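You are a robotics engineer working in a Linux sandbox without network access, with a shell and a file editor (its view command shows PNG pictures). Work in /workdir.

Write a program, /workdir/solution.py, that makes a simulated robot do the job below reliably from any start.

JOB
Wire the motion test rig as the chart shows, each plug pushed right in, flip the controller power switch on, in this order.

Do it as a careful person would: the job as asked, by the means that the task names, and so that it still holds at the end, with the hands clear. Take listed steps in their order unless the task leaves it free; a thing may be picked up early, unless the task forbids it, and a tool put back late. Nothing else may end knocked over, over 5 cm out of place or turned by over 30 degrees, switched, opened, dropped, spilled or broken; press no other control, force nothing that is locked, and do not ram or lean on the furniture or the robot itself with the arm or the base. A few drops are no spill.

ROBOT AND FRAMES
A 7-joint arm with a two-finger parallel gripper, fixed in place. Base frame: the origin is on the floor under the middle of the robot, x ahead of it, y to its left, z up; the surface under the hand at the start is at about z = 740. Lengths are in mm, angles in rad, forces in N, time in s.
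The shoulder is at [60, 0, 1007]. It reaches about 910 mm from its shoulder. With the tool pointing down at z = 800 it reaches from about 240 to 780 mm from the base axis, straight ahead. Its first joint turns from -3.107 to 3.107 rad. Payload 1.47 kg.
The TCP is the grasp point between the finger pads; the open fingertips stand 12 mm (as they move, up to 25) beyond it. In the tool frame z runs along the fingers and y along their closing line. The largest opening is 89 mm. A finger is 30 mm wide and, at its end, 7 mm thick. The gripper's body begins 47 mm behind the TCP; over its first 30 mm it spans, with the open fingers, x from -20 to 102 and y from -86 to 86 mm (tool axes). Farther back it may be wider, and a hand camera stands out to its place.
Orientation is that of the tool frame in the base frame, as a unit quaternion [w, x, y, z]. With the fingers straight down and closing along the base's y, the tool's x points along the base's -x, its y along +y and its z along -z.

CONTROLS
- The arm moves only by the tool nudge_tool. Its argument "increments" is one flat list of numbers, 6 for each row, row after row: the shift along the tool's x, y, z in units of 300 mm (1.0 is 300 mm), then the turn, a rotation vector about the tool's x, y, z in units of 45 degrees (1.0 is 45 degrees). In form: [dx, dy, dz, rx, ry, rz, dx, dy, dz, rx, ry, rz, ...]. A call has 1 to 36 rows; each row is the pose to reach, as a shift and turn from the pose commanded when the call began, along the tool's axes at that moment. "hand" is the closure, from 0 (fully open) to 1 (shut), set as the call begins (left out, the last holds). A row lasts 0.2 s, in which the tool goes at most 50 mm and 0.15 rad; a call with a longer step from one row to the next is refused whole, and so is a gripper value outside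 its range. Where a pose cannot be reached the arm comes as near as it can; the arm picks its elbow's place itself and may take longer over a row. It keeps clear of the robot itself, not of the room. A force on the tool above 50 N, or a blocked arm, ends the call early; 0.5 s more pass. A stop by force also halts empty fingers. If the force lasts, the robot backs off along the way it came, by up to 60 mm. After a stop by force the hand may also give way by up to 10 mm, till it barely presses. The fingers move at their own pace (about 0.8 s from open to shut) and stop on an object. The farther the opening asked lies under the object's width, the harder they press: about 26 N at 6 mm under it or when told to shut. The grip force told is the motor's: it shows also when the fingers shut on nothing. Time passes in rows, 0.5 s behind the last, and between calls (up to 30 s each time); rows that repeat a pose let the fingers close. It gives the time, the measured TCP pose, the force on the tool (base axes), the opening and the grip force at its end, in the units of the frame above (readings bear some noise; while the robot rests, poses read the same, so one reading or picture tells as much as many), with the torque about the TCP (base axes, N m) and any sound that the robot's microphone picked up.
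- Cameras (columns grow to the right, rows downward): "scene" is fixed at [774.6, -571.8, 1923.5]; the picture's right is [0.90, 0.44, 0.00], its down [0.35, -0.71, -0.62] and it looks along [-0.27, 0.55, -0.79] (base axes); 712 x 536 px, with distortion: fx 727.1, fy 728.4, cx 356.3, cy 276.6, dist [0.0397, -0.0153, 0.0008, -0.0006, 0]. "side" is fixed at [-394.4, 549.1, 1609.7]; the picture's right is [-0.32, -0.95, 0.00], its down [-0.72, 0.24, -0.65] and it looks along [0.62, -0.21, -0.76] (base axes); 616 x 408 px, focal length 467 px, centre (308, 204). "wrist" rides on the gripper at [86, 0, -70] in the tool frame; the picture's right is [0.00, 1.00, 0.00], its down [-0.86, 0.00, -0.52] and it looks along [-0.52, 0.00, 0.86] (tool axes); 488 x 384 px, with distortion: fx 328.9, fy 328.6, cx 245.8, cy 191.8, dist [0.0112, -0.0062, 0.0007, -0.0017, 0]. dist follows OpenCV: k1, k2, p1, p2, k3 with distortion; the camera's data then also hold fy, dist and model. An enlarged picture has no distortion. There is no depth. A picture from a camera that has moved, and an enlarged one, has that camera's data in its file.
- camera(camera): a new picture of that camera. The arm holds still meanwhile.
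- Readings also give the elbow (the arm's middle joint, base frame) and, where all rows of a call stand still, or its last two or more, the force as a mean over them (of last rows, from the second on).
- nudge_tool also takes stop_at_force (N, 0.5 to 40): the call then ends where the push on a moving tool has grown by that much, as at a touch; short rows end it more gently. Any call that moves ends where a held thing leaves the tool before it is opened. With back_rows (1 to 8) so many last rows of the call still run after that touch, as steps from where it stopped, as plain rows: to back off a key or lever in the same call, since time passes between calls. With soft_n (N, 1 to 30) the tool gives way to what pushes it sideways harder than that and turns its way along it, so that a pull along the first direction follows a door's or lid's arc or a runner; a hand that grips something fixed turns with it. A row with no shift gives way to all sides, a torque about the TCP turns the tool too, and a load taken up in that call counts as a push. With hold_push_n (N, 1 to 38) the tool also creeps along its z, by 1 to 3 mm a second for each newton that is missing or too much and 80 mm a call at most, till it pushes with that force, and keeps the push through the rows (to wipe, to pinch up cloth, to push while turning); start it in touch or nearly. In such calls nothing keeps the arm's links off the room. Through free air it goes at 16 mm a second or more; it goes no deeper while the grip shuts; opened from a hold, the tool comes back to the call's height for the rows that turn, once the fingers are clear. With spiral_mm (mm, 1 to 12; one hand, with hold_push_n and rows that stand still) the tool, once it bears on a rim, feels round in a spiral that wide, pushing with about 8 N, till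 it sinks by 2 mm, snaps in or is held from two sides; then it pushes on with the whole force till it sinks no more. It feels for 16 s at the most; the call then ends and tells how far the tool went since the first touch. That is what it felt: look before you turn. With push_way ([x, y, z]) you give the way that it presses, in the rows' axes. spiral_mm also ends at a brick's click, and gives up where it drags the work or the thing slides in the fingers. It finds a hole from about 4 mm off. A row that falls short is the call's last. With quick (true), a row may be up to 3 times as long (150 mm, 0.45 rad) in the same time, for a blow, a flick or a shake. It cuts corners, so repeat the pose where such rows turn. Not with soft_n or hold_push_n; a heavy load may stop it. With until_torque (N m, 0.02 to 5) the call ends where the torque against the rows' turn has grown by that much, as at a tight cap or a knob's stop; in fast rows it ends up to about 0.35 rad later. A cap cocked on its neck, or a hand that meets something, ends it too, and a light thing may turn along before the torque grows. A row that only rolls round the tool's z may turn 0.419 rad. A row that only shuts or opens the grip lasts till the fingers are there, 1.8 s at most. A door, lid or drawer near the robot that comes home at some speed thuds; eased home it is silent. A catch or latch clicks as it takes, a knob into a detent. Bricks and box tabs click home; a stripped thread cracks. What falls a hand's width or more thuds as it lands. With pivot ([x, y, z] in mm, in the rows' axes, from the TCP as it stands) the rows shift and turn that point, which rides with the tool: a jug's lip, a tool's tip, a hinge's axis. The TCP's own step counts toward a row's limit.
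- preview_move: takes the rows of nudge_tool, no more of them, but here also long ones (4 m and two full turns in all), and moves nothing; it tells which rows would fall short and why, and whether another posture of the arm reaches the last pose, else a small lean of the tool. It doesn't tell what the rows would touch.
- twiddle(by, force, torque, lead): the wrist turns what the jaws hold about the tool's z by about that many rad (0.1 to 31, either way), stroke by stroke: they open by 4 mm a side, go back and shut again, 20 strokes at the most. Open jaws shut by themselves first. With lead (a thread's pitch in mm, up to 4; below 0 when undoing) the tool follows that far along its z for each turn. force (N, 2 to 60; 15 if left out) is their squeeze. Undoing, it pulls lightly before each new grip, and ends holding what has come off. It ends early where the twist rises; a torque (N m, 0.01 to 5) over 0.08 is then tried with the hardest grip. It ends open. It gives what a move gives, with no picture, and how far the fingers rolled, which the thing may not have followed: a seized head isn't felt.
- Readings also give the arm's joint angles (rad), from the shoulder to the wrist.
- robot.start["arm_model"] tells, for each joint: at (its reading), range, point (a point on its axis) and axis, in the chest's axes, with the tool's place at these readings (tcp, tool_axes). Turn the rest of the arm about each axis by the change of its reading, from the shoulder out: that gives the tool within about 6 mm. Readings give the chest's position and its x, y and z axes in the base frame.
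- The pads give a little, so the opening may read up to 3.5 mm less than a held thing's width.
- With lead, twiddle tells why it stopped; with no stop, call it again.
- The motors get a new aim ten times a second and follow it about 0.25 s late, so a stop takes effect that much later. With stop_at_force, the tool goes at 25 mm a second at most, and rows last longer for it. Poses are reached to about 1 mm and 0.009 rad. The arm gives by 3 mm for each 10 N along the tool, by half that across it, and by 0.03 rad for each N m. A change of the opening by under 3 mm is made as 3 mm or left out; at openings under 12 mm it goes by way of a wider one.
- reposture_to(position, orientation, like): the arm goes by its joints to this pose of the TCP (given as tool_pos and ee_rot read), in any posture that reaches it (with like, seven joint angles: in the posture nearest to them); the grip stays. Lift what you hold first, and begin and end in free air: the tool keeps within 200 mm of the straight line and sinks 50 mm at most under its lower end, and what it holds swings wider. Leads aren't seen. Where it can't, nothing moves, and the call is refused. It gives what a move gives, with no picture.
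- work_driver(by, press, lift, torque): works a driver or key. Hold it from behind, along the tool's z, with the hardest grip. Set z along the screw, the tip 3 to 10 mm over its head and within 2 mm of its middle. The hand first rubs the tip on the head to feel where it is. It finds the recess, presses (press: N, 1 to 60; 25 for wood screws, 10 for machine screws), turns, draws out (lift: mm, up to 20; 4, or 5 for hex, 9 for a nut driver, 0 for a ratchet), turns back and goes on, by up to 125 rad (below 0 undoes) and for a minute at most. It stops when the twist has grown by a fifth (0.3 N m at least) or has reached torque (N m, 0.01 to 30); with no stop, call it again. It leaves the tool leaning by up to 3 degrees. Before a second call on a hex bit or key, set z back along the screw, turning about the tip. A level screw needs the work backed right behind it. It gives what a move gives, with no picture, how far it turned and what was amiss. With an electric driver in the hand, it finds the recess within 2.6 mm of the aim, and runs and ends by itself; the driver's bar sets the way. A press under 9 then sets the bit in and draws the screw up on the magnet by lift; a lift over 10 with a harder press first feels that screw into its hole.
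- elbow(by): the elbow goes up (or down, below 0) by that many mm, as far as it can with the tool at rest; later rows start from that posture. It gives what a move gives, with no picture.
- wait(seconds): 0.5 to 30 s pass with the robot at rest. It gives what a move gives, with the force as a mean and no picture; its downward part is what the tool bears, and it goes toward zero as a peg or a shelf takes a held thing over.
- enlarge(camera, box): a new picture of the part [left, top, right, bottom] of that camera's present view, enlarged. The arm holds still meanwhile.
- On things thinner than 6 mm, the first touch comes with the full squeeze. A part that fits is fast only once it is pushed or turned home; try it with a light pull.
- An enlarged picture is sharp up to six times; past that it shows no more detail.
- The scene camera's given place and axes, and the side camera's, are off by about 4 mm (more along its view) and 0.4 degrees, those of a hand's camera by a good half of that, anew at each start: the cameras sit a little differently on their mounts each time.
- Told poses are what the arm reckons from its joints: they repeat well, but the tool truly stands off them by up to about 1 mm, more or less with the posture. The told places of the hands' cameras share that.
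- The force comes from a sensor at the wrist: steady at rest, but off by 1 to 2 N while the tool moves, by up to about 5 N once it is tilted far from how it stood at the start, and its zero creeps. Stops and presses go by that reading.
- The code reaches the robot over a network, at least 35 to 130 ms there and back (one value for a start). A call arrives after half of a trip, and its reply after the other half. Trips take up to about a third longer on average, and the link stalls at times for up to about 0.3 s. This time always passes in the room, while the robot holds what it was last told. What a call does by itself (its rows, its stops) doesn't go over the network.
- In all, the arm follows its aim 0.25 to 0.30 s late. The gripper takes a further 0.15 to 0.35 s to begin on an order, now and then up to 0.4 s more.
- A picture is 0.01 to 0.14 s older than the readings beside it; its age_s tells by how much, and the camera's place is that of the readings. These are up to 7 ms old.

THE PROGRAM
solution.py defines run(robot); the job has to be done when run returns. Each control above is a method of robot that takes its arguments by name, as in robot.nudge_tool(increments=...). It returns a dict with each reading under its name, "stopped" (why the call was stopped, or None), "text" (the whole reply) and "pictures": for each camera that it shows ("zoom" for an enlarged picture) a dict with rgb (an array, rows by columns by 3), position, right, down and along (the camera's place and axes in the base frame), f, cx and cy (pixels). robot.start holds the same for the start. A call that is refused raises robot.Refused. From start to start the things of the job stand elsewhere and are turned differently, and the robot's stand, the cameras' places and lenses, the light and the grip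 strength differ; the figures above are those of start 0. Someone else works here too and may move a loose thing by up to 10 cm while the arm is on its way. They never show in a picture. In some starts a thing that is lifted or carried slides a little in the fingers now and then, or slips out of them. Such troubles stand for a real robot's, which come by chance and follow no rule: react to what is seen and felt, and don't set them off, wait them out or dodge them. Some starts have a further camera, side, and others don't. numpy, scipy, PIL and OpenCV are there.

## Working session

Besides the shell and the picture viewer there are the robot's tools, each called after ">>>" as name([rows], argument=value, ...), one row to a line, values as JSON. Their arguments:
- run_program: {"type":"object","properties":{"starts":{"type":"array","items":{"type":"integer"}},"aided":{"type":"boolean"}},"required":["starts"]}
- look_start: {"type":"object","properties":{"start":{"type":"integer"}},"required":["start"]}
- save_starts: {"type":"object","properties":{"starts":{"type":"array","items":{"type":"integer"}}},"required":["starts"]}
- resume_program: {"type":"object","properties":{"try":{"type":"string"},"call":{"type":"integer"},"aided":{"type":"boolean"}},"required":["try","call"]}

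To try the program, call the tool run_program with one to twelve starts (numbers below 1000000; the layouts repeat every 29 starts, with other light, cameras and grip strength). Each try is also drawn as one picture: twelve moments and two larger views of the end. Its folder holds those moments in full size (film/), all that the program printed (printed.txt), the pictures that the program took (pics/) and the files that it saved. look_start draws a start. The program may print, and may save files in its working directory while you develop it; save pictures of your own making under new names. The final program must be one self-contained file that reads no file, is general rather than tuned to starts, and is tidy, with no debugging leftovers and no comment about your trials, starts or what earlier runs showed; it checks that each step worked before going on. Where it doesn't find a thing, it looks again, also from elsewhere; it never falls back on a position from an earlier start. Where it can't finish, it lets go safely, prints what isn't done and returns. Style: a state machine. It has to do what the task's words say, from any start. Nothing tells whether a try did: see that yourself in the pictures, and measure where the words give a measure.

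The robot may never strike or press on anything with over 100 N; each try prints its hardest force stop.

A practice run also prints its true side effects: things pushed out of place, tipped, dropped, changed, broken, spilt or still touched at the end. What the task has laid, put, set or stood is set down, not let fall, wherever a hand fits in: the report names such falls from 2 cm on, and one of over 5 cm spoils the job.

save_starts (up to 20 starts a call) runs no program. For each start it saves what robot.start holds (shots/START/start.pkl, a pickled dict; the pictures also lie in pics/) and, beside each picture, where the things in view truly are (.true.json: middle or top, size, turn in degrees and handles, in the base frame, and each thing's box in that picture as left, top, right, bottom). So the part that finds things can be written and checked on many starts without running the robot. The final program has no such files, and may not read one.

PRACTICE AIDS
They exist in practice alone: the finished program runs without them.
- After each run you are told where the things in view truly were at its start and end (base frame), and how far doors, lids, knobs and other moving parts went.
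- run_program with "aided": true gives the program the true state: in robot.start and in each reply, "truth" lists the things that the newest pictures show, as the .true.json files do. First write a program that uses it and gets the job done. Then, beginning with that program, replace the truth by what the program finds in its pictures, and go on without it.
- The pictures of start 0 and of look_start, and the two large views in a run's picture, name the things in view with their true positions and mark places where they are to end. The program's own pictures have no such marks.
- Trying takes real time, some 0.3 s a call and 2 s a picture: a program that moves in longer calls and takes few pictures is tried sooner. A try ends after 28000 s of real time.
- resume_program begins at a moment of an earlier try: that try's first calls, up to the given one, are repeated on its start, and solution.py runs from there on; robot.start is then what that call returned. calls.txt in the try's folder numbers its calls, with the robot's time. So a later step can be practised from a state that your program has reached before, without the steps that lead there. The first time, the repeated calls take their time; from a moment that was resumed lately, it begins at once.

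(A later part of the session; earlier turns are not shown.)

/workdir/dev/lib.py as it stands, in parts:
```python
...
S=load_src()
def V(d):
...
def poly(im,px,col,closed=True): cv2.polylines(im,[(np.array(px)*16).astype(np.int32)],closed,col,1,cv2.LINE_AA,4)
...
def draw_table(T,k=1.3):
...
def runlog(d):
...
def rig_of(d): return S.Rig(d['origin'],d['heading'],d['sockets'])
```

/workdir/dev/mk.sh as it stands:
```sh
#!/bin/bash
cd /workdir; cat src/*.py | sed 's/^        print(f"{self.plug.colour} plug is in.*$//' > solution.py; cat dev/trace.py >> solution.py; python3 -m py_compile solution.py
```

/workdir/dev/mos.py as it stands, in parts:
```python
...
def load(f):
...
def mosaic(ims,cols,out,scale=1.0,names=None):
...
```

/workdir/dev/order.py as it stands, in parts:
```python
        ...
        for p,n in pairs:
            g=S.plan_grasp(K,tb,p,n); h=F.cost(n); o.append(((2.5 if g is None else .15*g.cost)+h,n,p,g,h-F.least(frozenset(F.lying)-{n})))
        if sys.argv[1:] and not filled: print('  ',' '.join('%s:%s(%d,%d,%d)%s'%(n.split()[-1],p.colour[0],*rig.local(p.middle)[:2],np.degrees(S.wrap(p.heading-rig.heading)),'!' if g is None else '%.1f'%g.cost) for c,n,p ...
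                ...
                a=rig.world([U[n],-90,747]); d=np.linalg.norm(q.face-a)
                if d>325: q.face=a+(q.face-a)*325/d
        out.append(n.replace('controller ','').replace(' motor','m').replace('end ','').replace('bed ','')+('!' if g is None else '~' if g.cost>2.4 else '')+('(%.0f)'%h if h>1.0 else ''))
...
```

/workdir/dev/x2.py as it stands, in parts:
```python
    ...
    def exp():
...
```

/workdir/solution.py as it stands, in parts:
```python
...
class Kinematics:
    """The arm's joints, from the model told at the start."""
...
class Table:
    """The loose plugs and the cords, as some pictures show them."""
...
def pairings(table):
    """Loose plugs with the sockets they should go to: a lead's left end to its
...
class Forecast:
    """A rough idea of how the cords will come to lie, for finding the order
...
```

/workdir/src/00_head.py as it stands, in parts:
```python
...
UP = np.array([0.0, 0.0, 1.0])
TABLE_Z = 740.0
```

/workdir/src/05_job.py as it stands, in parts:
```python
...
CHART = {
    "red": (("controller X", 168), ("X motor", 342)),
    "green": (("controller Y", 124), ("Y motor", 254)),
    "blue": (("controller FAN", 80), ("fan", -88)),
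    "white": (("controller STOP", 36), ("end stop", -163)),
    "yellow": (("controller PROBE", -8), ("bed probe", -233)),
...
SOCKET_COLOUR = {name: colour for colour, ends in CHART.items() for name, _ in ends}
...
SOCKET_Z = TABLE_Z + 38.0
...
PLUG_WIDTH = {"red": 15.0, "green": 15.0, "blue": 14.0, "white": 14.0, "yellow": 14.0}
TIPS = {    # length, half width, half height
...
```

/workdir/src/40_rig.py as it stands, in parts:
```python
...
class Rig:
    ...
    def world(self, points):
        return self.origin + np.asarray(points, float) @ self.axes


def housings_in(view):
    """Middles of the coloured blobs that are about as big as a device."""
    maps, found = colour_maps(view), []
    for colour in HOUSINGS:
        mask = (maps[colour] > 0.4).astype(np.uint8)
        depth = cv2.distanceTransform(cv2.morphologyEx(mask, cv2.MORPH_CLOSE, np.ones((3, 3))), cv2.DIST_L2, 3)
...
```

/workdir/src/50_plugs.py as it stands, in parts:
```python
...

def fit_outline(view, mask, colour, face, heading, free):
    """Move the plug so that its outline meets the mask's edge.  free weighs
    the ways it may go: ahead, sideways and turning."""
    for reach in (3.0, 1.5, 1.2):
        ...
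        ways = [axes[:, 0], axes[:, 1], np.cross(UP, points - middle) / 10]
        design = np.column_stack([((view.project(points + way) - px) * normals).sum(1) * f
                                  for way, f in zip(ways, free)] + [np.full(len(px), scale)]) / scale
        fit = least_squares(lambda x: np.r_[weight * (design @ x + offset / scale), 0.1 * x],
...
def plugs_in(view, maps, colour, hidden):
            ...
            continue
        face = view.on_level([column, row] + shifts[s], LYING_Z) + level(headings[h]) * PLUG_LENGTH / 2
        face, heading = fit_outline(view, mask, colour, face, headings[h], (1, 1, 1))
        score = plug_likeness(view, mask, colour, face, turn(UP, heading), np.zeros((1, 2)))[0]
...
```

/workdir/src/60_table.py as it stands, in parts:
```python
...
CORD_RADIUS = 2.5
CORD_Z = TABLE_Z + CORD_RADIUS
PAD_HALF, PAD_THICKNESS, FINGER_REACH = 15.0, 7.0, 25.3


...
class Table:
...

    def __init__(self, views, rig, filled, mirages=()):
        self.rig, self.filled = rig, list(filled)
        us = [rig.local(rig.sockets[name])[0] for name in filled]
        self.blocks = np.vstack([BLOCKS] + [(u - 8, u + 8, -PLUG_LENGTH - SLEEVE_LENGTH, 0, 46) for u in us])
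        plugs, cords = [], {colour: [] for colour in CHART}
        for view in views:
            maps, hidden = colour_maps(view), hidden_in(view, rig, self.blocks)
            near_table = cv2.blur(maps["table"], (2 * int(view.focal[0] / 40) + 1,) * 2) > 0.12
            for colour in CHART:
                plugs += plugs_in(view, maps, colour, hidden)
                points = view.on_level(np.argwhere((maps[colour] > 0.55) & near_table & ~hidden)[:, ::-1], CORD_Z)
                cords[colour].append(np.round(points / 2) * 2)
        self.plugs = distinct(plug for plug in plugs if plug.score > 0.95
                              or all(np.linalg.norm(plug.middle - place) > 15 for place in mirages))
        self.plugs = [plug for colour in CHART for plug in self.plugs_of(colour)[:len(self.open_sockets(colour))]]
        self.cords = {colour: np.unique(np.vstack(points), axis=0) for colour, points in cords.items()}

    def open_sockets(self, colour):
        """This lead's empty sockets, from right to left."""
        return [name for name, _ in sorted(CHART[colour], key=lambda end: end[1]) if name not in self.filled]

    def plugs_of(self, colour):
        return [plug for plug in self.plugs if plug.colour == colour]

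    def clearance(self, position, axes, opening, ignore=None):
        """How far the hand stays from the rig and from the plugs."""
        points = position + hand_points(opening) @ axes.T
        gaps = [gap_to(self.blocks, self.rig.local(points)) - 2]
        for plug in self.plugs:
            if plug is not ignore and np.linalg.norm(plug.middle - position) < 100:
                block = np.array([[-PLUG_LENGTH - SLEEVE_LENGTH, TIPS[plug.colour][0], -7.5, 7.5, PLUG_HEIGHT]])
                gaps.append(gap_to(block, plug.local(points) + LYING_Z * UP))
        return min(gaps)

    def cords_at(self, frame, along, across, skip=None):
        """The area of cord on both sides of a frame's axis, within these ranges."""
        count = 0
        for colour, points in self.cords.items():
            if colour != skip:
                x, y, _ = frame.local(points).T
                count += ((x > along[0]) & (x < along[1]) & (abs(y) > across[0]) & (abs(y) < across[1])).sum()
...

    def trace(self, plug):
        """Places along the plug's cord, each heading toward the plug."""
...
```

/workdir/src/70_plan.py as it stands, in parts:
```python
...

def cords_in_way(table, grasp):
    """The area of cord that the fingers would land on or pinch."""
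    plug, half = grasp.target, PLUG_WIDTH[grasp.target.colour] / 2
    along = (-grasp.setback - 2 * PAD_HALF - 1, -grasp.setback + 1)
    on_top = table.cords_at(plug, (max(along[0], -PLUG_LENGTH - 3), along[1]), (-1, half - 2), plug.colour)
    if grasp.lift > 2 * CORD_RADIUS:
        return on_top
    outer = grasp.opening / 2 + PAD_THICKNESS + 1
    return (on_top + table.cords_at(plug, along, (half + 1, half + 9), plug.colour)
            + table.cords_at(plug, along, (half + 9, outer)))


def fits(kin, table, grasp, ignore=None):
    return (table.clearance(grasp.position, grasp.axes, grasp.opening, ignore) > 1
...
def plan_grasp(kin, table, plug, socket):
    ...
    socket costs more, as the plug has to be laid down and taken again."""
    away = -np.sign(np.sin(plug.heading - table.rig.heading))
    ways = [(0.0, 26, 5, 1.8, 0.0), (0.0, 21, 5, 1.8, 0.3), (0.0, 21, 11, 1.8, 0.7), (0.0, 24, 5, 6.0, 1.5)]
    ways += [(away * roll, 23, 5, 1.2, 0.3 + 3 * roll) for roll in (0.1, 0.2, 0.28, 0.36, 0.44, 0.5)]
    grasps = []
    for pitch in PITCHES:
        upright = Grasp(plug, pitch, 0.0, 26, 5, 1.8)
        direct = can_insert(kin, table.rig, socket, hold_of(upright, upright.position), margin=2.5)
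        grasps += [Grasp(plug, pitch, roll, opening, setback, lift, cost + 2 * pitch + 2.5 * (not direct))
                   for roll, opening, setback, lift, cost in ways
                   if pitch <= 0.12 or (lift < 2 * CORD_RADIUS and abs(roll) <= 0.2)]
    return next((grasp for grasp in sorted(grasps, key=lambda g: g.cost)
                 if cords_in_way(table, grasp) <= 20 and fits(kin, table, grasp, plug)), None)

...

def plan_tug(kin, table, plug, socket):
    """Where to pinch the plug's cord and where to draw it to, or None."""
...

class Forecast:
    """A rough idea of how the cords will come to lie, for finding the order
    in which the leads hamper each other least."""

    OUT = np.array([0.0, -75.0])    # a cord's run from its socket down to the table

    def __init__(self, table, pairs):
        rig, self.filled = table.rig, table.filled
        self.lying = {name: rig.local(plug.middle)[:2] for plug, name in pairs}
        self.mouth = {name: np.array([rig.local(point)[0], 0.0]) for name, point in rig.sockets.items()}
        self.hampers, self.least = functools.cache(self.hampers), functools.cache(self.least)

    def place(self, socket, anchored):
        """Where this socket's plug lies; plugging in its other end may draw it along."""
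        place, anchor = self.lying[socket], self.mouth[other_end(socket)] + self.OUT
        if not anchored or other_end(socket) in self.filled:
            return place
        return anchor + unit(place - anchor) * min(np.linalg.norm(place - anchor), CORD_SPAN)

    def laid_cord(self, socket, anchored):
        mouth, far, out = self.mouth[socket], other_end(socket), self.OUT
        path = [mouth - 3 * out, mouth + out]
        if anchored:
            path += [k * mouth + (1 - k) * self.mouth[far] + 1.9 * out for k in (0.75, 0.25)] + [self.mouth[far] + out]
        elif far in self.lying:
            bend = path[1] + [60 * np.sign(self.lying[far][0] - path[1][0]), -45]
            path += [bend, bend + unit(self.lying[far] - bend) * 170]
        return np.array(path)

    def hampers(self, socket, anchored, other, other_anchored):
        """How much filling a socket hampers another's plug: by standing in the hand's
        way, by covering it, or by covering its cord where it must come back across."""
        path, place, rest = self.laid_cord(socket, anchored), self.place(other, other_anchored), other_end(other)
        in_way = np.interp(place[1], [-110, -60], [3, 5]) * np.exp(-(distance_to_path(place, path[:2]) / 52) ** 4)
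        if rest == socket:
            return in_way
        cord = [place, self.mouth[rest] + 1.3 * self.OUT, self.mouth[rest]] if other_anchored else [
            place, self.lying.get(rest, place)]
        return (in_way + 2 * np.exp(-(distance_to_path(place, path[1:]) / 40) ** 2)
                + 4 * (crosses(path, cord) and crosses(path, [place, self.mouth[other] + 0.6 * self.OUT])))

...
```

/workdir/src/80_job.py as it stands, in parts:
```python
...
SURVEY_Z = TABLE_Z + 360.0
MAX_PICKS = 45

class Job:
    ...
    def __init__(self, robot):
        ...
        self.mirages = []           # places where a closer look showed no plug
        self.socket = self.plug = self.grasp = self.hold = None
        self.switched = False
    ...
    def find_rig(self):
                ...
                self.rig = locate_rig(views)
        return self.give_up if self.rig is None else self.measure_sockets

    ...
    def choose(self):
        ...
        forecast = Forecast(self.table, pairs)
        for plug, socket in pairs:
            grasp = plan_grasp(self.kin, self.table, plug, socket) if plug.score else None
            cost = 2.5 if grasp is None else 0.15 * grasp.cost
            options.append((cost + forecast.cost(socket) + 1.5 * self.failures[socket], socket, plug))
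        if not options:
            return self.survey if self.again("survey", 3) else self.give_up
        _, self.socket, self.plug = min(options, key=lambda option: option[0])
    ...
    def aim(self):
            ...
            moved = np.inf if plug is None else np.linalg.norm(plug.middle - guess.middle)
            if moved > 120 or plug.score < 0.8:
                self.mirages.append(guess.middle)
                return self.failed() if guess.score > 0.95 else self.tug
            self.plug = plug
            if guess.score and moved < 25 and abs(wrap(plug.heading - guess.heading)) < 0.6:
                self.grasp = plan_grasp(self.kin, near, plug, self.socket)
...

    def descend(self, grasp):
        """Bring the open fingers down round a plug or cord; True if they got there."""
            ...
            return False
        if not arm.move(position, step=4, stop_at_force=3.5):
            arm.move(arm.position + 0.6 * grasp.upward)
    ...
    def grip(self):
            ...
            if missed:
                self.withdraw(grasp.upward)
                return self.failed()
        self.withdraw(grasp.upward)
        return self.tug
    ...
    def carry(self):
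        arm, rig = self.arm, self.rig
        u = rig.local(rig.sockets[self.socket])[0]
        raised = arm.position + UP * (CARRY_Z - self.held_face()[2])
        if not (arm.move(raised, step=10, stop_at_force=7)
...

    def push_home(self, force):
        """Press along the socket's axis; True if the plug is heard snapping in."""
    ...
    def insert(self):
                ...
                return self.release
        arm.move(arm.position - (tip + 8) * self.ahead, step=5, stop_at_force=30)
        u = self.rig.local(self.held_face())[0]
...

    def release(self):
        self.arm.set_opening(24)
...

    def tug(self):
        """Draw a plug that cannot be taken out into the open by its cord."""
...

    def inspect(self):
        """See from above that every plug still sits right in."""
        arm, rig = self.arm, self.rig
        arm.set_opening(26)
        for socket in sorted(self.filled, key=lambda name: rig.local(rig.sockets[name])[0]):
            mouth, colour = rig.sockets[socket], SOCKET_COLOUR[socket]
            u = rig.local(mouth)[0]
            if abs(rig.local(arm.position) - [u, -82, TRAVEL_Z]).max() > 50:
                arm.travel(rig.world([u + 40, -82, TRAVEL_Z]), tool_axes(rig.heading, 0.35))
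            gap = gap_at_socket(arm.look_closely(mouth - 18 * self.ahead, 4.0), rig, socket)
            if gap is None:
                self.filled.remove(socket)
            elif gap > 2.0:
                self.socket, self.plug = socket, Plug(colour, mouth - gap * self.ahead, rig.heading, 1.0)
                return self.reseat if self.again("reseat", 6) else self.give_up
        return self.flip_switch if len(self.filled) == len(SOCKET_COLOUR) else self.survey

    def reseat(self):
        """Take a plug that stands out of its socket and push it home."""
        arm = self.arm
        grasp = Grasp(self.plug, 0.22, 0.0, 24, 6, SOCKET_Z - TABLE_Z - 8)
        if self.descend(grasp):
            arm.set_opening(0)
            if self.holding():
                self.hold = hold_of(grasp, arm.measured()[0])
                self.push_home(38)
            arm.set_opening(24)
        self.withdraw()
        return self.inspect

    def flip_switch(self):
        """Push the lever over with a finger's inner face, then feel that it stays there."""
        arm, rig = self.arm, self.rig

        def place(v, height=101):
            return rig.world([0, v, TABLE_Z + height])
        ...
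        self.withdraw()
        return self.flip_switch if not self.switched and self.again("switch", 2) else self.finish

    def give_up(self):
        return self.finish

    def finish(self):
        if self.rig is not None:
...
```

View /workdir/view/a.png

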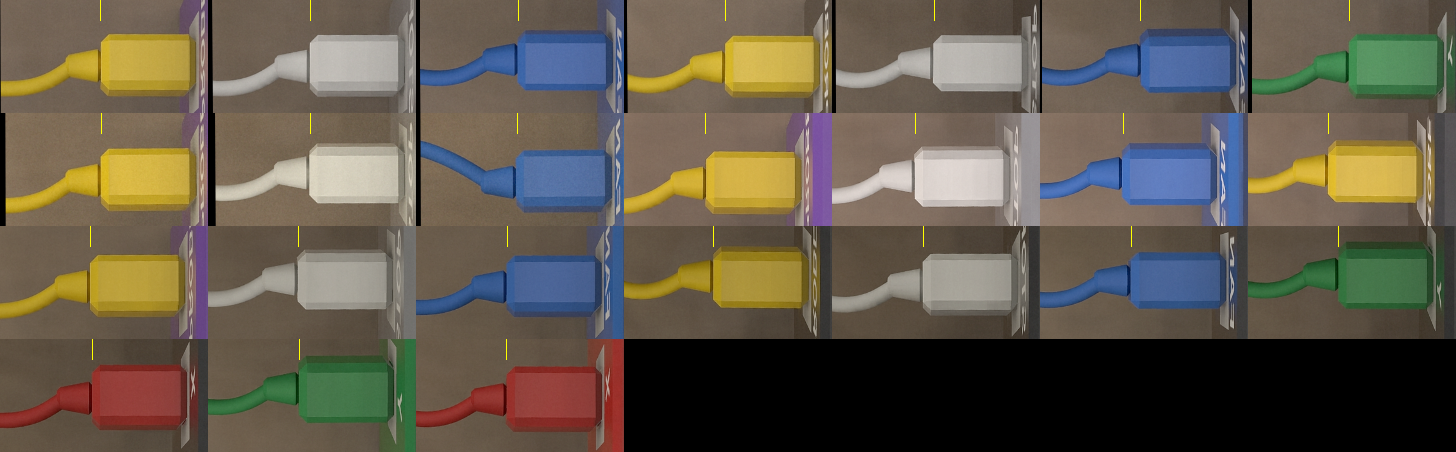

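```bash
cd /workdir; python3 - <<'E'
def sub(p,a,b,n=1):
    s=open(p).read(); assert s.count(a)>=1,(p,a); open(p,'w').write(s.replace(a,b) if n==0 else s.replace(a,b,n))
def cut(p,a,b,new):
    s=open(p).read(); i=s.index(a); j=s.index(b,i) if b else len(s); open(p,'w').write(s[:i]+new+s[j:])

# ---- plugs
p='src/50_plugs.py'
sub(p,'''def fit_outline(view, mask, colour, face, heading, free):
    """Move the plug so that its outline meets the mask's edge.  free weighs
    the ways it may go: ahead, sideways and turning."""''','''def fit_outline(view, mask, colour, face, heading):
    """Shift and turn the plug so that its outline meets the mask's edge."""''')
sub(p,'''.sum(1) * f
                                  for way, f in zip(ways, free)]''','''.sum(1)
                                  for way in ways]''')
sub(p,'headings[h], (1, 1, 1))','headings[h])')

# ---- rig
sub('src/40_rig.py','''        return self.origin + np.asarray(points, float) @ self.axes
''','''        return self.origin + np.asarray(points, float) @ self.axes

    def u_of(self, socket):
        return self.local(self.sockets[socket])[0]

    def shifted(self, shift):
        return Rig(self.origin + shift, self.heading, {name: point + shift for name, point in self.sockets.items()})
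''')

# ---- table
p='src/60_table.py'
sub(p,'''CORD_Z = TABLE_Z + CORD_RADIUS
''','''CORD_Z = TABLE_Z + CORD_RADIUS
CORD_DROP = ((-120, -105, -80, -55, -32), TABLE_Z + np.array([2.5, 6, 19, 33, 38]))    # v and z, from a socket
''')
cut(p,'    def __init__(self, views, rig, filled','    def open_sockets','''    def __init__(self, views, rig, filled, mirages=()):
        self.rig, self.filled = rig, list(filled)
        self.blocks = np.vstack([BLOCKS] + [(u - 8, u + 8, -PLUG_LENGTH - SLEEVE_LENGTH, 0, 46)
                                            for u in map(rig.u_of, filled)])
        seen = [(view, colour_maps(view), hidden_in(view, rig, self.blocks)) for view in views]
        self.plugs = distinct(
            plug for view, maps, hidden in seen for colour in CHART for plug in plugs_in(view, maps, colour, hidden)
            if plug.score > 0.95 or all(np.linalg.norm(plug.middle - place) > 15 for place in mirages))
        self.plugs = [plug for colour in CHART for plug in self.plugs_of(colour)[:len(self.open_sockets(colour))]]
        self.cords = {}
        for colour in CHART:
            points = np.vstack([self.cord_in(*picture, colour) for picture in seen])
            self.cords[colour] = points[np.unique(np.round(points[:, :2] / 2), axis=0, return_index=True)[1]]

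    def cord_in(self, view, maps, hidden, colour):
        """Where this colour's pixels are: on the table, on the way down from a socket, or on a plug."""
        near_table = cv2.blur(maps["table"], (2 * int(view.focal[0] / 40) + 1,) * 2) > 0.12
        pixels = np.argwhere((maps[colour] > 0.55) & near_table & ~hidden)[:, ::-1]
        rays = view.rays(pixels)

        def at(z):
            return view.origin + rays * (z - view.origin[2]) / np.minimum(rays[:, 2:], -1e-3)

        points = hanging = at(CORD_Z)
        for _ in range(8):
            hanging = (hanging + at(np.interp(self.rig.local(hanging)[:, 1:2], *CORD_DROP))) / 2
        u, v, _ = self.rig.local(hanging).T
        for socket in self.filled:
            if SOCKET_COLOUR[socket] == colour:
                below = abs(u - self.rig.u_of(socket)) < 5 - 0.25 * v
                points[below] = hanging[below]
        for plug in self.plugs:
            z, margin = (LYING_Z, 5) if plug.colour == colour else (CORD_Z + PLUG_HEIGHT, 0)
            x, y, _ = plug.local(at(z)).T
            on_plug = (abs(x + PLUG_LENGTH / 2) < PLUG_LENGTH / 2 + 2 * margin) & (abs(y) < 6.5 + margin)
            points[on_plug] = at(z)[on_plug]
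        return points

    def fill_in(self, wider, view, without):
        """Add what a wider look has shown beyond this table's one picture."""
        self.plugs += [plug for plug in wider.plugs if plug is not without
                       and all(np.linalg.norm(plug.middle - other.middle) > 13 for other in self.plugs)]
        for colour, points in wider.cords.items():
            self.cords[colour] = np.vstack([self.cords[colour], points[~view.shows(points)]])

''')
cut(p,'    def cords_at','    def trace','''    def cords_at(self, frame, along, across, skip=None, raised=False):
        """The area of cord on both sides of a frame's axis, within these ranges."""
        count = 0
        for colour, points in self.cords.items():
            if colour != skip:
                x, y, z = frame.local(points).T
                count += ((x > along[0]) & (x < along[1]) & (abs(y) > across[0]) & (abs(y) < across[1])
                          & ((z > 2) | (not raised))).sum()
        return 4 * count

''')

# ---- planning
p='src/70_plan.py'
cut(p,'def cords_in_way','def fits','''def cords_in_way(table, grasp):
    """The area of cord that the fingers would land on, pinch or shut in."""
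    plug, half = grasp.target, PLUG_WIDTH[grasp.target.colour] / 2
    along, outer = (-grasp.setback - 2 * PAD_HALF - 1, -grasp.setback + 1), grasp.opening / 2 + PAD_THICKNESS + 1
    raised = table.cords_at(plug, along, (-1, outer - 3), raised=True)
    if grasp.lift > 2 * CORD_RADIUS:
        return raised
    return (raised + table.cords_at(plug, along, (half + 1, half + 9), plug.colour)
            + table.cords_at(plug, along, (half + 9, outer)))


''')
cut(p,'    away = -np.sign','    return next((grasp','''    away = -np.sign(np.sin(plug.heading - table.rig.heading))
    rolls = away * np.array([0.0, 0.1, -0.1, 0.2, -0.2, 0.28, 0.36, 0.44, 0.5])
    ways = ((26, 5, 1.8, 0.0), (21, 5, 1.8, 0.3), (21, 11, 1.8, 0.7), (24, 5, 6.0, 1.5), (21, 11, 6.0, 2.2))
    grasps = []
    for pitch in PITCHES:
        upright = Grasp(plug, pitch, 0.0, 26, 5, 1.8)
        direct = can_insert(kin, table.rig, socket, hold_of(upright, upright.position), margin=2.5)
        for roll, (opening, setback, lift, cost) in itertools.product(rolls, ways):
            if pitch + abs(roll) < (0.23 if lift > 2 * CORD_RADIUS else 0.63):
                grasps.append(Grasp(plug, pitch, roll, max(opening, 21 + 5 * abs(roll)), setback, lift - abs(roll),
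                                    cost + 2 * pitch + 3.5 * abs(roll) + 2.5 * (not direct)))
''')
sub(p,'def plan_tug(','''def presses_on(kin, table, plug):
    """The best ways to bear on the plug's top with the shut fingertips."""
    presses = []
    for quarter in range(4):
        long, wide = (PAD_HALF, PAD_THICKNESS)[::-1 if quarter % 2 else 1]
        ends = [s * (long + reach) for s in (-1, 1) for reach in (-3, 1, 4)]
        for x, y in itertools.product([0] + ends, (0, wide - 2, 2 - wide)):
            spot = Plug(plug.colour, plug.middle + turn(UP, plug.heading) @ [x, y, 0],
                        plug.heading + quarter * np.pi / 2, 1.0)
            if table.cords_at(spot, (-PAD_HALF - 2, PAD_HALF + 2), (-1, PAD_THICKNESS + 2), raised=True) <= 12:
                cost = 4 * max(0, abs(x) - long + 10) + 2 * abs(y) + 20 * abs(kin.spin(spot.face, tool_axes(spot.heading)))
                presses.append(Grasp(spot, 0.0, 0.0, 0, -PAD_HALF, PLUG_HEIGHT - 3, cost))
    presses.sort(key=lambda press: press.cost)
    return list(itertools.islice((press for press in presses if fits(kin, table, press, plug)), 8))


def plan_slide(kin, table, plug, socket):
    """Where to bear on the plug and by how much to slide it along the table, or None."""
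    options, presses = [], presses_on(kin, table, plug)
    for heading, length in itertools.product(np.arange(0, 6.28, np.pi / 8), (30, 50, 75, 100, 130)):
        shift = length * level(heading)
        after, track = Plug(plug.colour, plug.face + shift, plug.heading, 1.0), plug.middle + np.outer([0, 1], shift)
        if any(distance_to_path(other.middle, track) < min(26, np.linalg.norm(other.middle - plug.middle) - 1)
               for other in table.plugs if other is not plug) or not -255 < table.rig.local(after.middle)[1] < -70:
            continue
        cost = (awkwardness(kin, table, after, plug) + 0.5 * length
                + 10 * overstretch(table, socket, after.middle, CORD_SPAN - 20))
        for press in presses:
            sweep = Plug(plug.colour, (press.target.face + plug.middle) / 2, heading, 1.0)
            options.append((cost + press.cost + 0.4 * table.cords_at(sweep, (0, length + 15), (-1, 16), plug.colour),
                            press, shift))
    for _, press, shift in sorted(options, key=lambda option: option[0]):
        if (all(table.clearance(press.position + 3 * UP + k * shift, press.axes, 0, plug) > 1 for k in np.linspace(0, 1, 7))
                and kin.posture(press.position + shift, press.axes) is not None):
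            return press, shift
    return None


def plan_tug(''')
cut(p,'class Forecast',None,'''class Forecast:
    """A rough idea, in u and v, of how the cords will come to lie: for finding
    the order in which the leads hamper each other least."""

    def __init__(self, table, pairs):
        self.rig, self.filled = table.rig, frozenset(table.filled)
        self.lying = {name: self.rig.local(plug.middle)[:2] for plug, name in pairs}
        self.hampers, self.least = functools.cache(self.hampers), functools.cache(self.least)

    def anchor(self, socket):
        """Where a socket's cord comes down to the table."""
        return np.array([self.rig.u_of(socket), -100.0])

    def place(self, socket, anchored):
        """Where this socket's plug lies; plugging in its other end may draw it along."""
        place, anchor = self.lying[socket], self.anchor(other_end(socket))
        if not anchored or other_end(socket) in self.filled:
            return place
        return anchor + unit(place - anchor) * min(np.linalg.norm(place - anchor), CORD_SPAN - 40)

    def cord(self, colour, done):
        """A lead's path, with these of its sockets filled."""
        if len(done) == 2:
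            b, a = sorted(map(self.rig.u_of, done))
            return np.array([(a, 0), (a - 10, -80), (a - 30, -145), (a - 60, -155), (b + 10, -115), (b, -60), (b, 0)])
        return np.array([point for name in done for point in (self.anchor(name) * [1, 0], self.anchor(name))]
                        + [self.place(name, bool(done)) for name, _ in CHART[colour]
                           if name in self.lying and name not in done])

    def hampers(self, socket, anchored, colour, done):
        """How much a lead with these sockets filled hampers taking a plug to its socket."""
        own, far, place = SOCKET_COLOUR[socket], other_end(socket), self.place(socket, anchored)
        drawn = [self.lying[far], self.place(far, True)] if far in self.lying and not anchored else []
        in_way = np.interp(place[1], [-125, -90, -60], [0, 3, 8]) * sum(
            np.exp(-((place[0] - self.rig.u_of(name)) / 42) ** 4) for name in done)
        if colour == own and drawn:
            slack = max(0, 230 - np.linalg.norm(drawn[1] - self.anchor(socket)))
            return 0.004 * np.linalg.norm(drawn[1] - drawn[0]) + 0.01 * slack
        if colour == own or not done:
            return in_way
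        other, goal = self.cord(colour, done), self.anchor(socket) * [1, 0.7]
        covers = 2.5 * np.exp(-(distance_to_path(place, other[1:]) / 25) ** 2) if len(other) > 2 else 0.0
        cords = self.cord(own, self.filled & {far}), self.cord(own, [far] * anchored)
        hooks = any(crosses(other, cord) for cord in cords) and crosses(other, [place, goal])
        drag = distance_to_path(goal, other)
        return (in_way + covers + 2 * crosses(other, drawn)
                + (5 + drag / 25 if hooks else 0.3) * (len(done) == 1) + (1 + drag / 70) * (hooks and len(done) == 2))

    def cost(self, socket, filled):
        """The hindrance now and later if this socket is filled next."""
        return self.least(filled | {socket}) + sum(
            self.hampers(socket, other_end(socket) in filled, colour, filled.intersection(dict(ends)))
            for colour, ends in CHART.items())

    def least(self, filled):
        return min((self.cost(socket, filled) for socket in self.lying if socket not in filled), default=0.0)
''')

# ---- job
p='src/80_job.py'
sub(p,'MAX_PICKS = 45','MAX_PICKS, MAX_FAILURES = 36, 7')
sub(p,'''        self.socket = self.plug''','''        self.misfits = [np.zeros(3)]    # of the sockets as felt, against the rig as now reckoned
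        self.socket = self.plug''')
sub(p,'self.give_up','self.finish',0)
sub(p,'''    def give_up(self):
        return self.finish

''','')
cut(p,'        for plug, socket in pairs:','        if not options','''        for plug, socket in pairs:
            if self.failures[socket] < MAX_FAILURES:
                grasp = plan_grasp(self.kin, self.table, plug, socket) if plug.score else None
                cost = (1.5 if grasp is None else 0.15 * grasp.cost) + 1.5 * self.failures[socket]
                options.append((cost + forecast.cost(socket, forecast.filled), socket, plug))
''')
cut(p,'            if moved > 120 or plug.score','        return self.failed()\n\n    # ---','''            if moved > 120:
                self.mirages.append(guess.middle)
                return self.failed() if guess.score > 0.95 else self.tug
            near.fill_in(self.table, view, without=guess)
            self.table, self.plug = near, plug
            if guess.score and moved < 25 and abs(wrap(plug.heading - guess.heading)) < 0.6:
                self.grasp = plan_grasp(self.kin, near, plug, self.socket) if plug.score > 0.8 else None
                return self.make_room if self.grasp is None else self.grip
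''')
sub(p,'''        self.withdraw(grasp.upward)
        return self.tug
''','''        self.withdraw(grasp.upward)
        return self.make_room
''')
sub(p,'''        u = rig.local(rig.sockets[self.socket])[0]
''','''        u = rig.u_of(self.socket)
''')
cut(p,'    def push_home','        arm.move(arm.position - (tip + 8)','''    def push_home(self, force, **feeling):
        """Press along the socket's axis; True if the plug is heard snapping in."""
        arm = self.arm
        arm.send([(arm.position, arm.axes)] * (3 if feeling else 10), hold_push_n=force,
                 push_way=(self.ahead @ arm.axes).tolist(), **feeling)
        arm.resync()
        return "snap" in arm.reply["text"].partition("heard")[2].split("\\n")[0]

    def gap(self):
        return (self.rig.sockets[self.socket] - self.held_face()) @ self.ahead

    def insert(self):
        arm, tip = self.arm, TIPS[self.plug.colour][0]
        aside = (0, 2, -2)[self.tries["push"]] * self.rig.axes[0]
        home, axes = self.hold.pose(self.rig.sockets[self.socket] + aside, self.rig.heading)
        before = home - (tip + 7) * self.ahead
        if (arm.follow([(before - 6 * self.ahead + 10 * UP, axes), (before, axes)], step=8, stop_at_force=7)
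                and arm.settle() and self.holding()):
            arm.move(home - (tip + 1) * self.ahead, step=3, stop_at_force=5)
            if self.push_home(32, spiral_mm=5) or (self.gap() < tip - 2 and self.push_home(38)):
                self.learn_rig()
                return self.release
            if self.gap() < 1.0:
                return self.release
''')
sub(p,'''    def release(self):''','''    def learn_rig(self):
        """Shift the rig to where its sockets have been felt to be."""
        self.misfits.append(at_height(self.held_face() - self.rig.sockets[self.socket], 0))
        shift = np.median(self.misfits, 0)
        self.rig, self.misfits = self.rig.shifted(shift), [misfit - shift for misfit in self.misfits]

    def release(self):''')
sub(p,'''    def tug(self):''','''    def make_room(self):
        """The plug cannot be taken where it lies."""
        self.tries[self.socket] += 1
        return self.slide if self.tries[self.socket] % 3 else self.tug

    def slide(self):
        """Bear on the plug with the shut fingertips and slide it out into the open."""
        arm, plan = self.arm, plan_slide(self.kin, self.table, self.plug, self.socket)
        if plan is None:
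            return self.tug
        press, shift = plan
        if not self.approach(press) or arm.move(press.position, step=2, stop_at_force=2.5):
            self.mirages.append(self.plug.middle)
            self.withdraw()
            return self.failed()
        arm.move(arm.position - 1.6 * UP)
        arm.move(arm.position + shift, step=6, stop_at_force=8)
        self.withdraw()
        self.failures[self.socket] += 0.3
        return self.survey

    def tug(self):''')
cut(p,'    def descend','        if not arm.move(position, step=4','''    def approach(self, grasp):
        """Bring the fingers to just over their place; True if they got there."""
        arm, position = self.arm, grasp.position
        arm.set_opening(grasp.opening)
        return (arm.travel(position + grasp.upward * (TRAVEL_Z - position[2]), grasp.axes)
                and arm.move(position + 24 * grasp.upward, step=12, stop_at_force=8) and arm.settle())

    def descend(self, grasp):
        """Bring the open fingers down round a plug or cord; True if they got there."""
        arm, position = self.arm, grasp.position
        if not self.approach(grasp):
            return False
''')
cut(p,'    def inspect','    def flip_switch','''    def inspect(self):
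        """See from above that every plug still sits as far in as the others."""
        arm, rig, gaps = self.arm, self.rig, {}
        arm.set_opening(26)
        for socket in sorted(self.filled, key=rig.u_of):
            if abs(rig.local(arm.position) - [rig.u_of(socket), -82, TRAVEL_Z]).max() > 50:
                arm.travel(rig.world([rig.u_of(socket) + 40, -82, TRAVEL_Z]), tool_axes(rig.heading, 0.35))
            gaps[socket] = gap_at_socket(arm.look_closely(rig.sockets[socket] - 18 * self.ahead, 4.0), rig, socket)
        self.filled = [socket for socket in self.filled if gaps[socket] is not None]
        if len(self.filled) < len(SOCKET_COLOUR):
            return self.survey
        self.socket = max(gaps, key=gaps.get)
        gap = gaps[self.socket] - np.median(list(gaps.values()))
        if gap < 1.5:
            return self.flip_switch
        self.plug = Plug(SOCKET_COLOUR[self.socket], rig.sockets[self.socket] - gap * self.ahead, rig.heading, 1.0)
        if self.again("reseat", 3):
            return self.reseat
        self.filled.remove(self.socket)
        return self.finish

    def reseat(self):
        """Take a plug that stands out of its socket and push it home."""
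        arm = self.arm
        grasp = Grasp(self.plug, 0.22, 0.0, 24, 6, SOCKET_Z - TABLE_Z - 8)
        if self.descend(grasp):
            arm.set_opening(0)
            if self.holding():
                self.hold = hold_of(grasp, arm.measured()[0])
                self.push_home(38)
            arm.set_opening(24)
        self.withdraw()
        return self.inspect

''')
E
sed -i 's/h=F.cost(n); o.append(((2.5 if g is None else .15\*g.cost)+h,n,p,g,h-F.least(frozenset(F.lying)-{n})))/h=F.cost(n,F.filled); o.append(((1.5 if g is None else .15*g.cost)+h,n,p,g,h-F.least(F.filled|{n})))/; s/if d>325: q.face=a+(q.face-a)\*325\/d/if d>290: q.face=a+(q.face-a)*290\/d/' dev/order.py; time python3 dev/order.py
```

```text
0 PROBE FAN(2) fan X(7) Xm stop(1) STOP probe Ym Y
1 fan STOP(4) stop PROBE(3) FAN probe X Xm Ym Y
2 fan FAN X(3) Xm stop STOP(4) Ym Y probe PROBE(1)
3 PROBE STOP(1) stop probe FAN fan Y Ym Xm X
4 stop(1) PROBE STOP probe X Y(1) Ym Xm FAN fan
5 probe PROBE fan(1) Y(3) Ym FAN(2) stop STOP Xm X
6 STOP stop PROBE(2) probe fan(1) Y Ym FAN(2) Xm X
7 probe PROBE fan(1) FAN X Xm stop STOP Ym Y
8 fan PROBE probe FAN Y Ym X Xm stop STOP
9 Y stop STOP(2) probe PROBE fan(8) Ym FAN(2) Xm X
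10 Y Ym STOP stop probe PROBE FAN fan Xm X
11 FAN(1) X fan Y Ym Xm stop STOP(6) probe PROBE
12 fan(1) FAN X Y(2) Ym Xm PROBE(2) stop STOP probe
13 probe PROBE stop(2) STOP FAN(1) fan Y(1) Ym Xm X
14 Y stop(2) probe PROBE STOP fan(4) Ym FAN(2) Xm X
15 STOP PROBE(2) stop probe fan(2) FAN Y Ym X Xm
16 fan(1) Y Ym FAN(2) Xm X probe PROBE stop STOP
17 PROBE stop probe~ fan(2) STOP FAN Y Ym Xm X
18 STOP stop probe PROBE(1) fan(1) FAN Y Ym Xm X
19 probe PROBE FAN(1) fan Y(3) Ym stop STOP Xm X
20 STOP stop probe PROBE fan(1) FAN Xm X Ym Y
21 probe PROBE fan(1) FAN Y Ym stop STOP X Xm
22 probe PROBE fan(1) FAN stop STOP Ym(1) Xm X(1) Y
23 stop(2) probe PROBE STOP FAN(1) fan X Xm Ym Y
24 probe PROBE stop STOP fan(1) FAN Y Ym Xm X
25 stop probe PROBE STOP fan(1) FAN Y Ym X Xm
26 probe PROBE Y fan(1) Ym FAN(2) stop STOP Xm X
27 Y Ym STOP stop probe PROBE FAN(2) fan Xm X
28 fan(1) STOP(2) PROBE stop probe FAN X Xm Ym Y
real	0m26.244s
user	0m26.294s
sys	0m0.091s
```

```bash
cd /workdir; wc -l src/*; dev/mk.sh; python3 -m pyflakes solution.py 2>/dev/null | head; awk 'length>120{print FILENAME": "FNR": "length}' src/*.py
cat > dev/s1.py <<'E'
import sys,time; sys.path.insert(0,'/workdir/dev')
from lib import *
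# s1.py run:call,call -> grasp / slide plans for every loose plug of a logged survey
ims=[]
for a in sys.argv[1:]:
    d,ns=a.split(':'); L=runlog(d); K=S.Kinematics(pickle.load(open(f"/workdir/shots/{int(d.split('start')[1])%29}/start.pkl",'rb')))
    for n in ns.split(','):
        e=[e for e in L if e[0]=='table' and e[1]==int(n)][0]; rig=rig_of(e[3]); t0=time.time()
        T=S.Table([V(v) for v in e[2]],rig,e[4]); t1=time.time(); k=1.3; im=draw_table(T,k); px=lambda P:(np.array([680,110])-rig.local(P)[...,:2])*k
        for c,P in T.cords.items():
            for p in px(P[P[:,2]>749]).astype(int): cv2.circle(im,tuple(p),1,(255,255,0),-1)
        pairs=S.pairings(T); F=S.Forecast(T,pairs); out=[]
        for p,s in pairs:
            g=S.plan_grasp(K,T,p,s); o='%s:%s F%.1f'%(s.split()[-1],'-' if g is None else '%.1f'%g.cost,F.cost(s,F.filled))
            if g is None:
                sl=S.plan_slide(K,T,p,s)
                if sl:
                    pr,sh=sl; poly(im,px(pr.target.face+np.array([(15,7,0),(15,-7,0),(-15,-7,0),(-15,7,0)])@S.turn(S.UP,pr.target.heading).T),(0,165,255)); poly(im,px(np.array([p.middle,p.middle+sh])),(0,165,255),False)
                o+=' slide '+str(sl and (rig.axes@sl[1]).round()[:2])
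            out.append(o)
        print(d,n,'%.1fs %.1fs'%(t1-t0,time.time()-t1),' | '.join(out)); ims.append(im[60:520,200:1350])
mosaic(ims,2,'/workdir/view/a.png',0.85)
E
python3 dev/s1.py 012_start31:155,204,244 012_start41:193,218 012_start38:166
```

```text
   20 src/00_head.py
   24 src/05_job.py
  153 src/10_geom.py
  133 src/20_arm.py
   94 src/30_vision.py
  133 src/40_rig.py
  195 src/50_plugs.py
  168 src/60_table.py
  277 src/70_plan.py
  421 src/80_job.py
 1618 total
src/70_plan.py: 122: 123
src/70_plan.py: 144: 124
012_start31 155 1.3s 0.5s motor:- F18.9 slide [-46. -19.] | Y:0.7 F22.4 | motor:- F21.8 slide [-19.  46.] | fan:1.6 F21.1 | FAN:1.0 F25.5
012_start31 204 1.1s 0.4s motor:- F32.4 slide [-69. -29.] | motor:- F22.2 slide [-29.  69.] | fan:1.6 F24.9 | FAN:1.0 F34.1
012_start31 244 1.1s 0.4s motor:- F22.4 slide [-69. -29.] | motor:- F12.1 slide [-0. 50.] | fan:0.9 F13.3 | FAN:0.0 F21.9
012_start41 193 1.0s 0.1s X:1.5 F7.3 | motor:0.2 F11.3 | motor:1.2 F6.0 | FAN:1.5 F1.9
012_start41 218 1.1s 0.1s X:0.0 F1.7 | motor:0.2 F9.0 | motor:1.2 F0.6 | FAN:1.5 F0.6
012_start38 166 1.0s 0.6s X:0.0 F26.4 | motor:0.2 F19.8 | motor:0.2 F13.5 | fan:0.7 F9.8 | FAN:1.4 F12.5
```

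View /workdir/view/a.png

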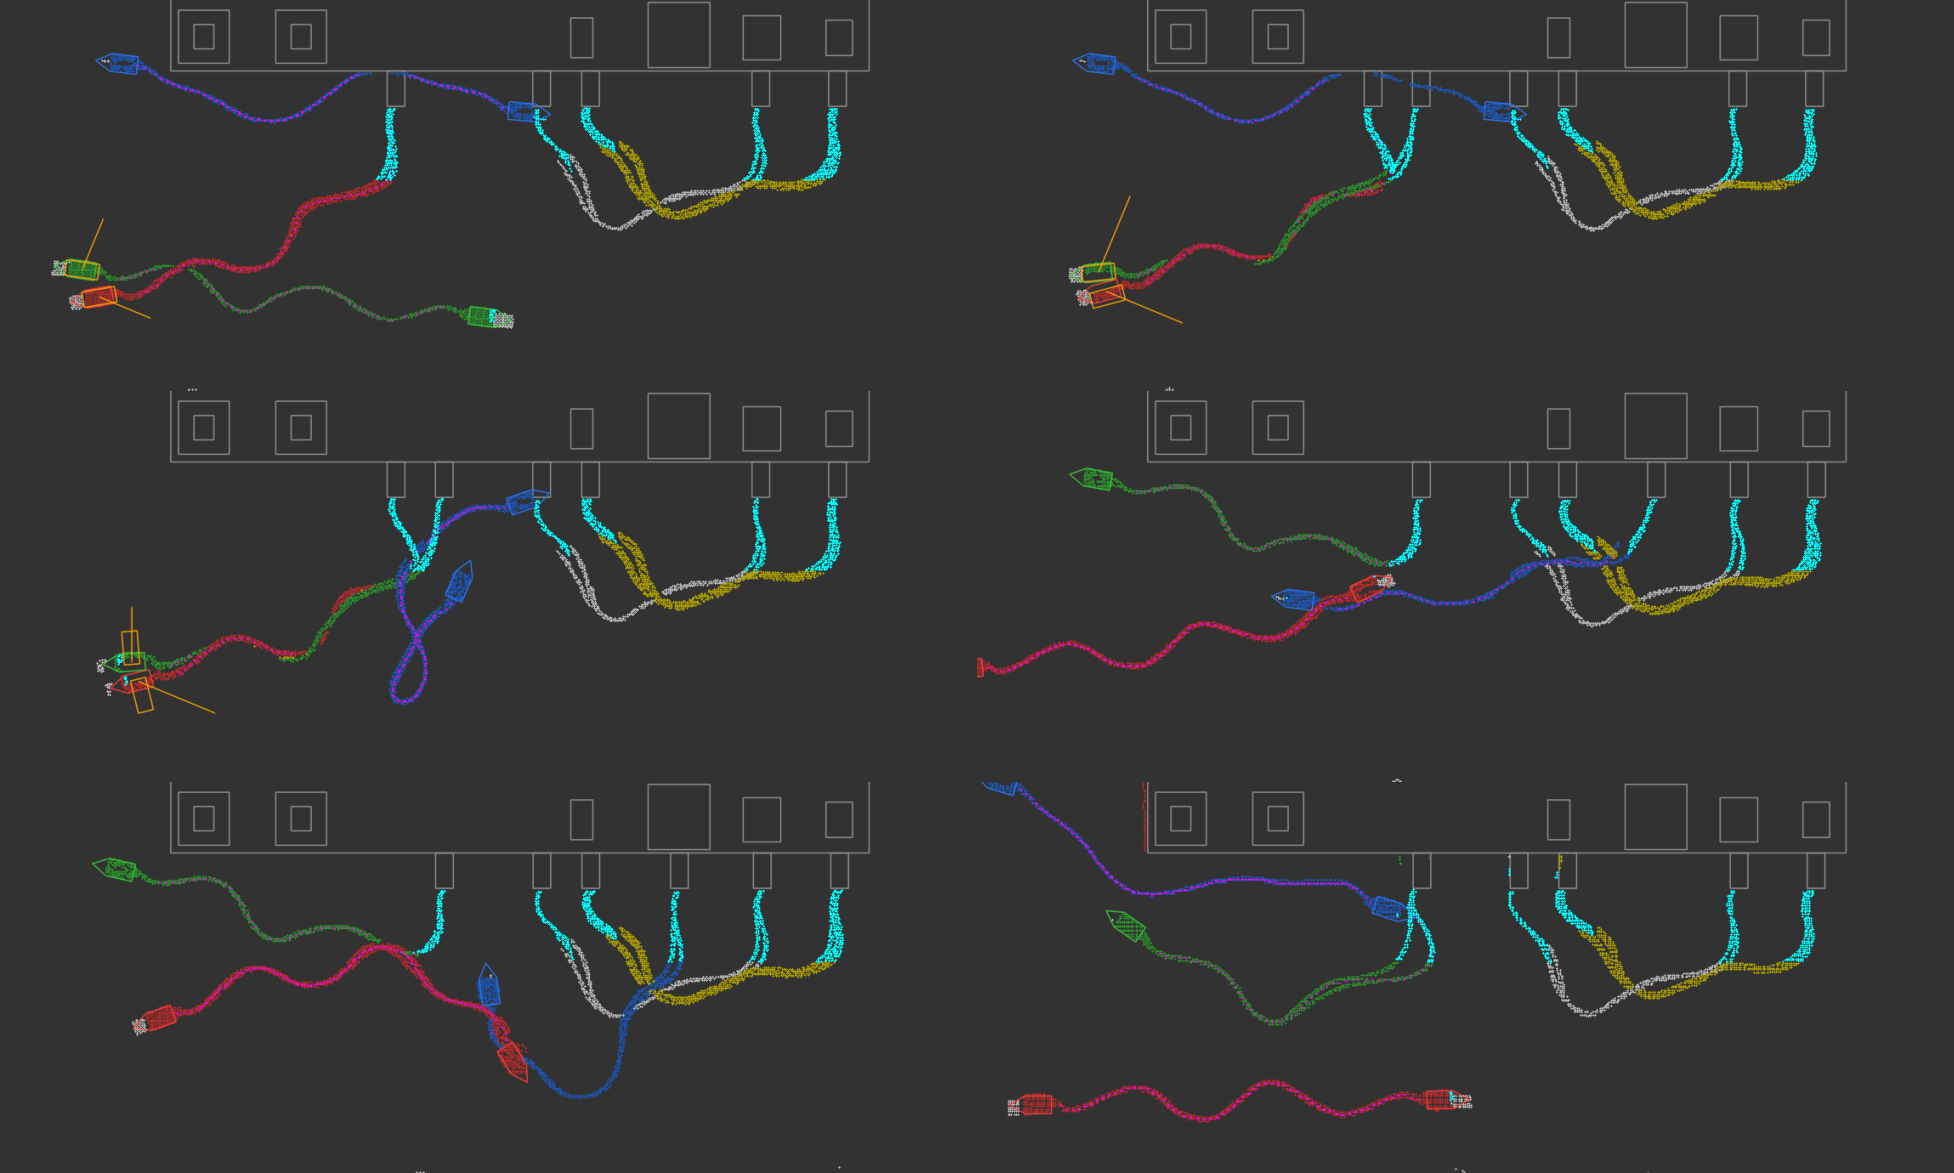

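```bash
cd /workdir; python3 - <<'E'
def sub(p,a,b,n=1):
    s=open(p).read(); assert s.count(a)>=1,(p,a); open(p,'w').write(s.replace(a,b,n))
def cut(p,a,b,new):
    s=open(p).read(); i=s.index(a); j=s.index(b,i) if b else len(s); open(p,'w').write(s[:i]+new+s[j:])
p='src/60_table.py'
cut(p,'CORD_DROP =','PAD_HALF,','''CORD_DROP = ((32, 60, 90, 120, 145), TABLE_Z + np.array([38, 34, 21, 8, 2.5]))    # z by distance from a socket
''')
cut(p,'        points = hanging = at(CORD_Z)','    def fill_in','''        points, keep = at(CORD_Z), np.ones(len(rays), bool)
        for socket in set(dict(CHART[colour])).intersection(self.filled):
            hanging, mouth = at(CORD_Z), self.rig.sockets[socket]
            for _ in range(8):
                run = np.linalg.norm((hanging - mouth)[:, :2], axis=1, keepdims=True)
                hanging = (hanging + at(np.interp(run, *CORD_DROP))) / 2
            u, v, _ = self.rig.axes @ (hanging - mouth).T
            below = (abs(u) < -0.6 * v) & (hanging[:, 2] > points[:, 2])
            points[below] = hanging[below]
        for plug in self.plugs:
            length, half_width, half_height = TIPS[plug.colour]
            x, y, _ = plug.local(at(LYING_Z + half_height / 2)).T
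            if plug.colour == colour:
                keep &= (abs(x + PLUG_LENGTH / 2) > PLUG_LENGTH / 2 + 8) | (abs(y) > 12)
            elif colour == "white":    # the metal tips look white too
                keep &= (abs(x - length / 2) > length / 2 + 3) | (abs(y) > half_width + 2)
            on_top = at(CORD_Z + PLUG_HEIGHT)
            x, y, _ = plug.local(on_top).T
            across = (abs(x + PLUG_LENGTH / 2) < PLUG_LENGTH / 2) & (abs(y) < 6.5)
            points[across] = on_top[across]
        return points[keep]

''')
p='src/70_plan.py'
sub(p,'''                cost = 4 * max(0, abs(x) - long + 10) + 2 * abs(y) + 20 * abs(kin.spin(spot.face, tool_axes(spot.heading)))
''','''                spin = kin.spin(spot.face, tool_axes(spot.heading))
                cost = 4 * max(0, abs(x) - long + 10) + 2 * abs(y) + 5 * abs(spin)
''')
sub(p,'''        if (all(table.clearance(press.position + 3 * UP + k * shift, press.axes, 0, plug) > 1 for k in np.linspace(0, 1, 7))
''','''        track = press.position + 3 * UP + np.outer(np.linspace(0, 1, 7), shift)
        if (all(table.clearance(point, press.axes, 0, plug) > 1 for point in track)
''')
E
cat > dev/d1.py <<'E'
import sys; sys.path.insert(0,'/workdir/dev')
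from lib import *
E=[]
for d,n in (('012_start31',204),('012_start41',310),('012_start38',166),('012_start35',290),('012_start40',270)):
    e=[e for e in runlog(d) if e[0]=='table' and len(e[2])==3 and e[1]<=n][-1]; T=S.Table([V(v) for v in e[2]],rig_of(e[3]),e[4])
    E.append((T,[(v,S.colour_maps(v),S.hidden_in(v,T.rig,T.blocks)) for v in map(V,e[2])]))
for zs in ([38,31,14,2.5,2.5],[38,34,21,8,2.5],[38,35,25,12,2.5],[38,36,28,17,2.5],[38,33,20,5,2.5],[38,35,23,8,2.5],[38,32,18,6,2.5]):
    S.CORD_DROP=((32,60,90,120,145),740+np.array(zs)); print(zs,[sum(len(np.unique(np.round(np.vstack([T.cord_in(*p,c) for p in seen])[:,:2]/2),axis=0)) for c in S.CHART) for T,seen in E])
E
python3 dev/d1.py; python3 dev/s1.py 012_start31:155,244 012_start41:193 012_start38:166
```

```text
[38, 31, 14, 2.5, 2.5] [2652, 3365, 2995, 3140, 3542]
[38, 34, 21, 8, 2.5] [2464, 3036, 2924, 2798, 3203]
[38, 35, 25, 12, 2.5] [2473, 2946, 2992, 2791, 3092]
[38, 36, 28, 17, 2.5] [2605, 3077, 3082, 2992, 3202]
[38, 33, 20, 5, 2.5] [2521, 3114, 2932, 2871, 3300]
[38, 35, 23, 8, 2.5] [2488, 3019, 2956, 2800, 3185]
[38, 32, 18, 6, 2.5] [2534, 3174, 2912, 2931, 3358]
012_start31 155 1.3s 0.5s motor:- F18.9 slide [-46. -19.] | Y:0.0 F22.4 | motor:- F21.8 slide [11. 28.] | fan:1.6 F21.1 | FAN:1.0 F25.5
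012_start31 244 1.1s 0.4s motor:- F22.4 slide [-69. -29.] | motor:- F12.1 slide [-0. 50.] | fan:0.9 F13.3 | FAN:0.0 F21.9
012_start41 193 1.0s 0.1s X:1.5 F7.3 | motor:0.2 F11.3 | motor:1.2 F6.0 | FAN:1.5 F1.9
012_start38 166 1.0s 0.6s X:0.0 F26.4 | motor:0.2 F19.8 | motor:0.2 F13.5 | fan:0.7 F9.8 | FAN:1.4 F12.5
```

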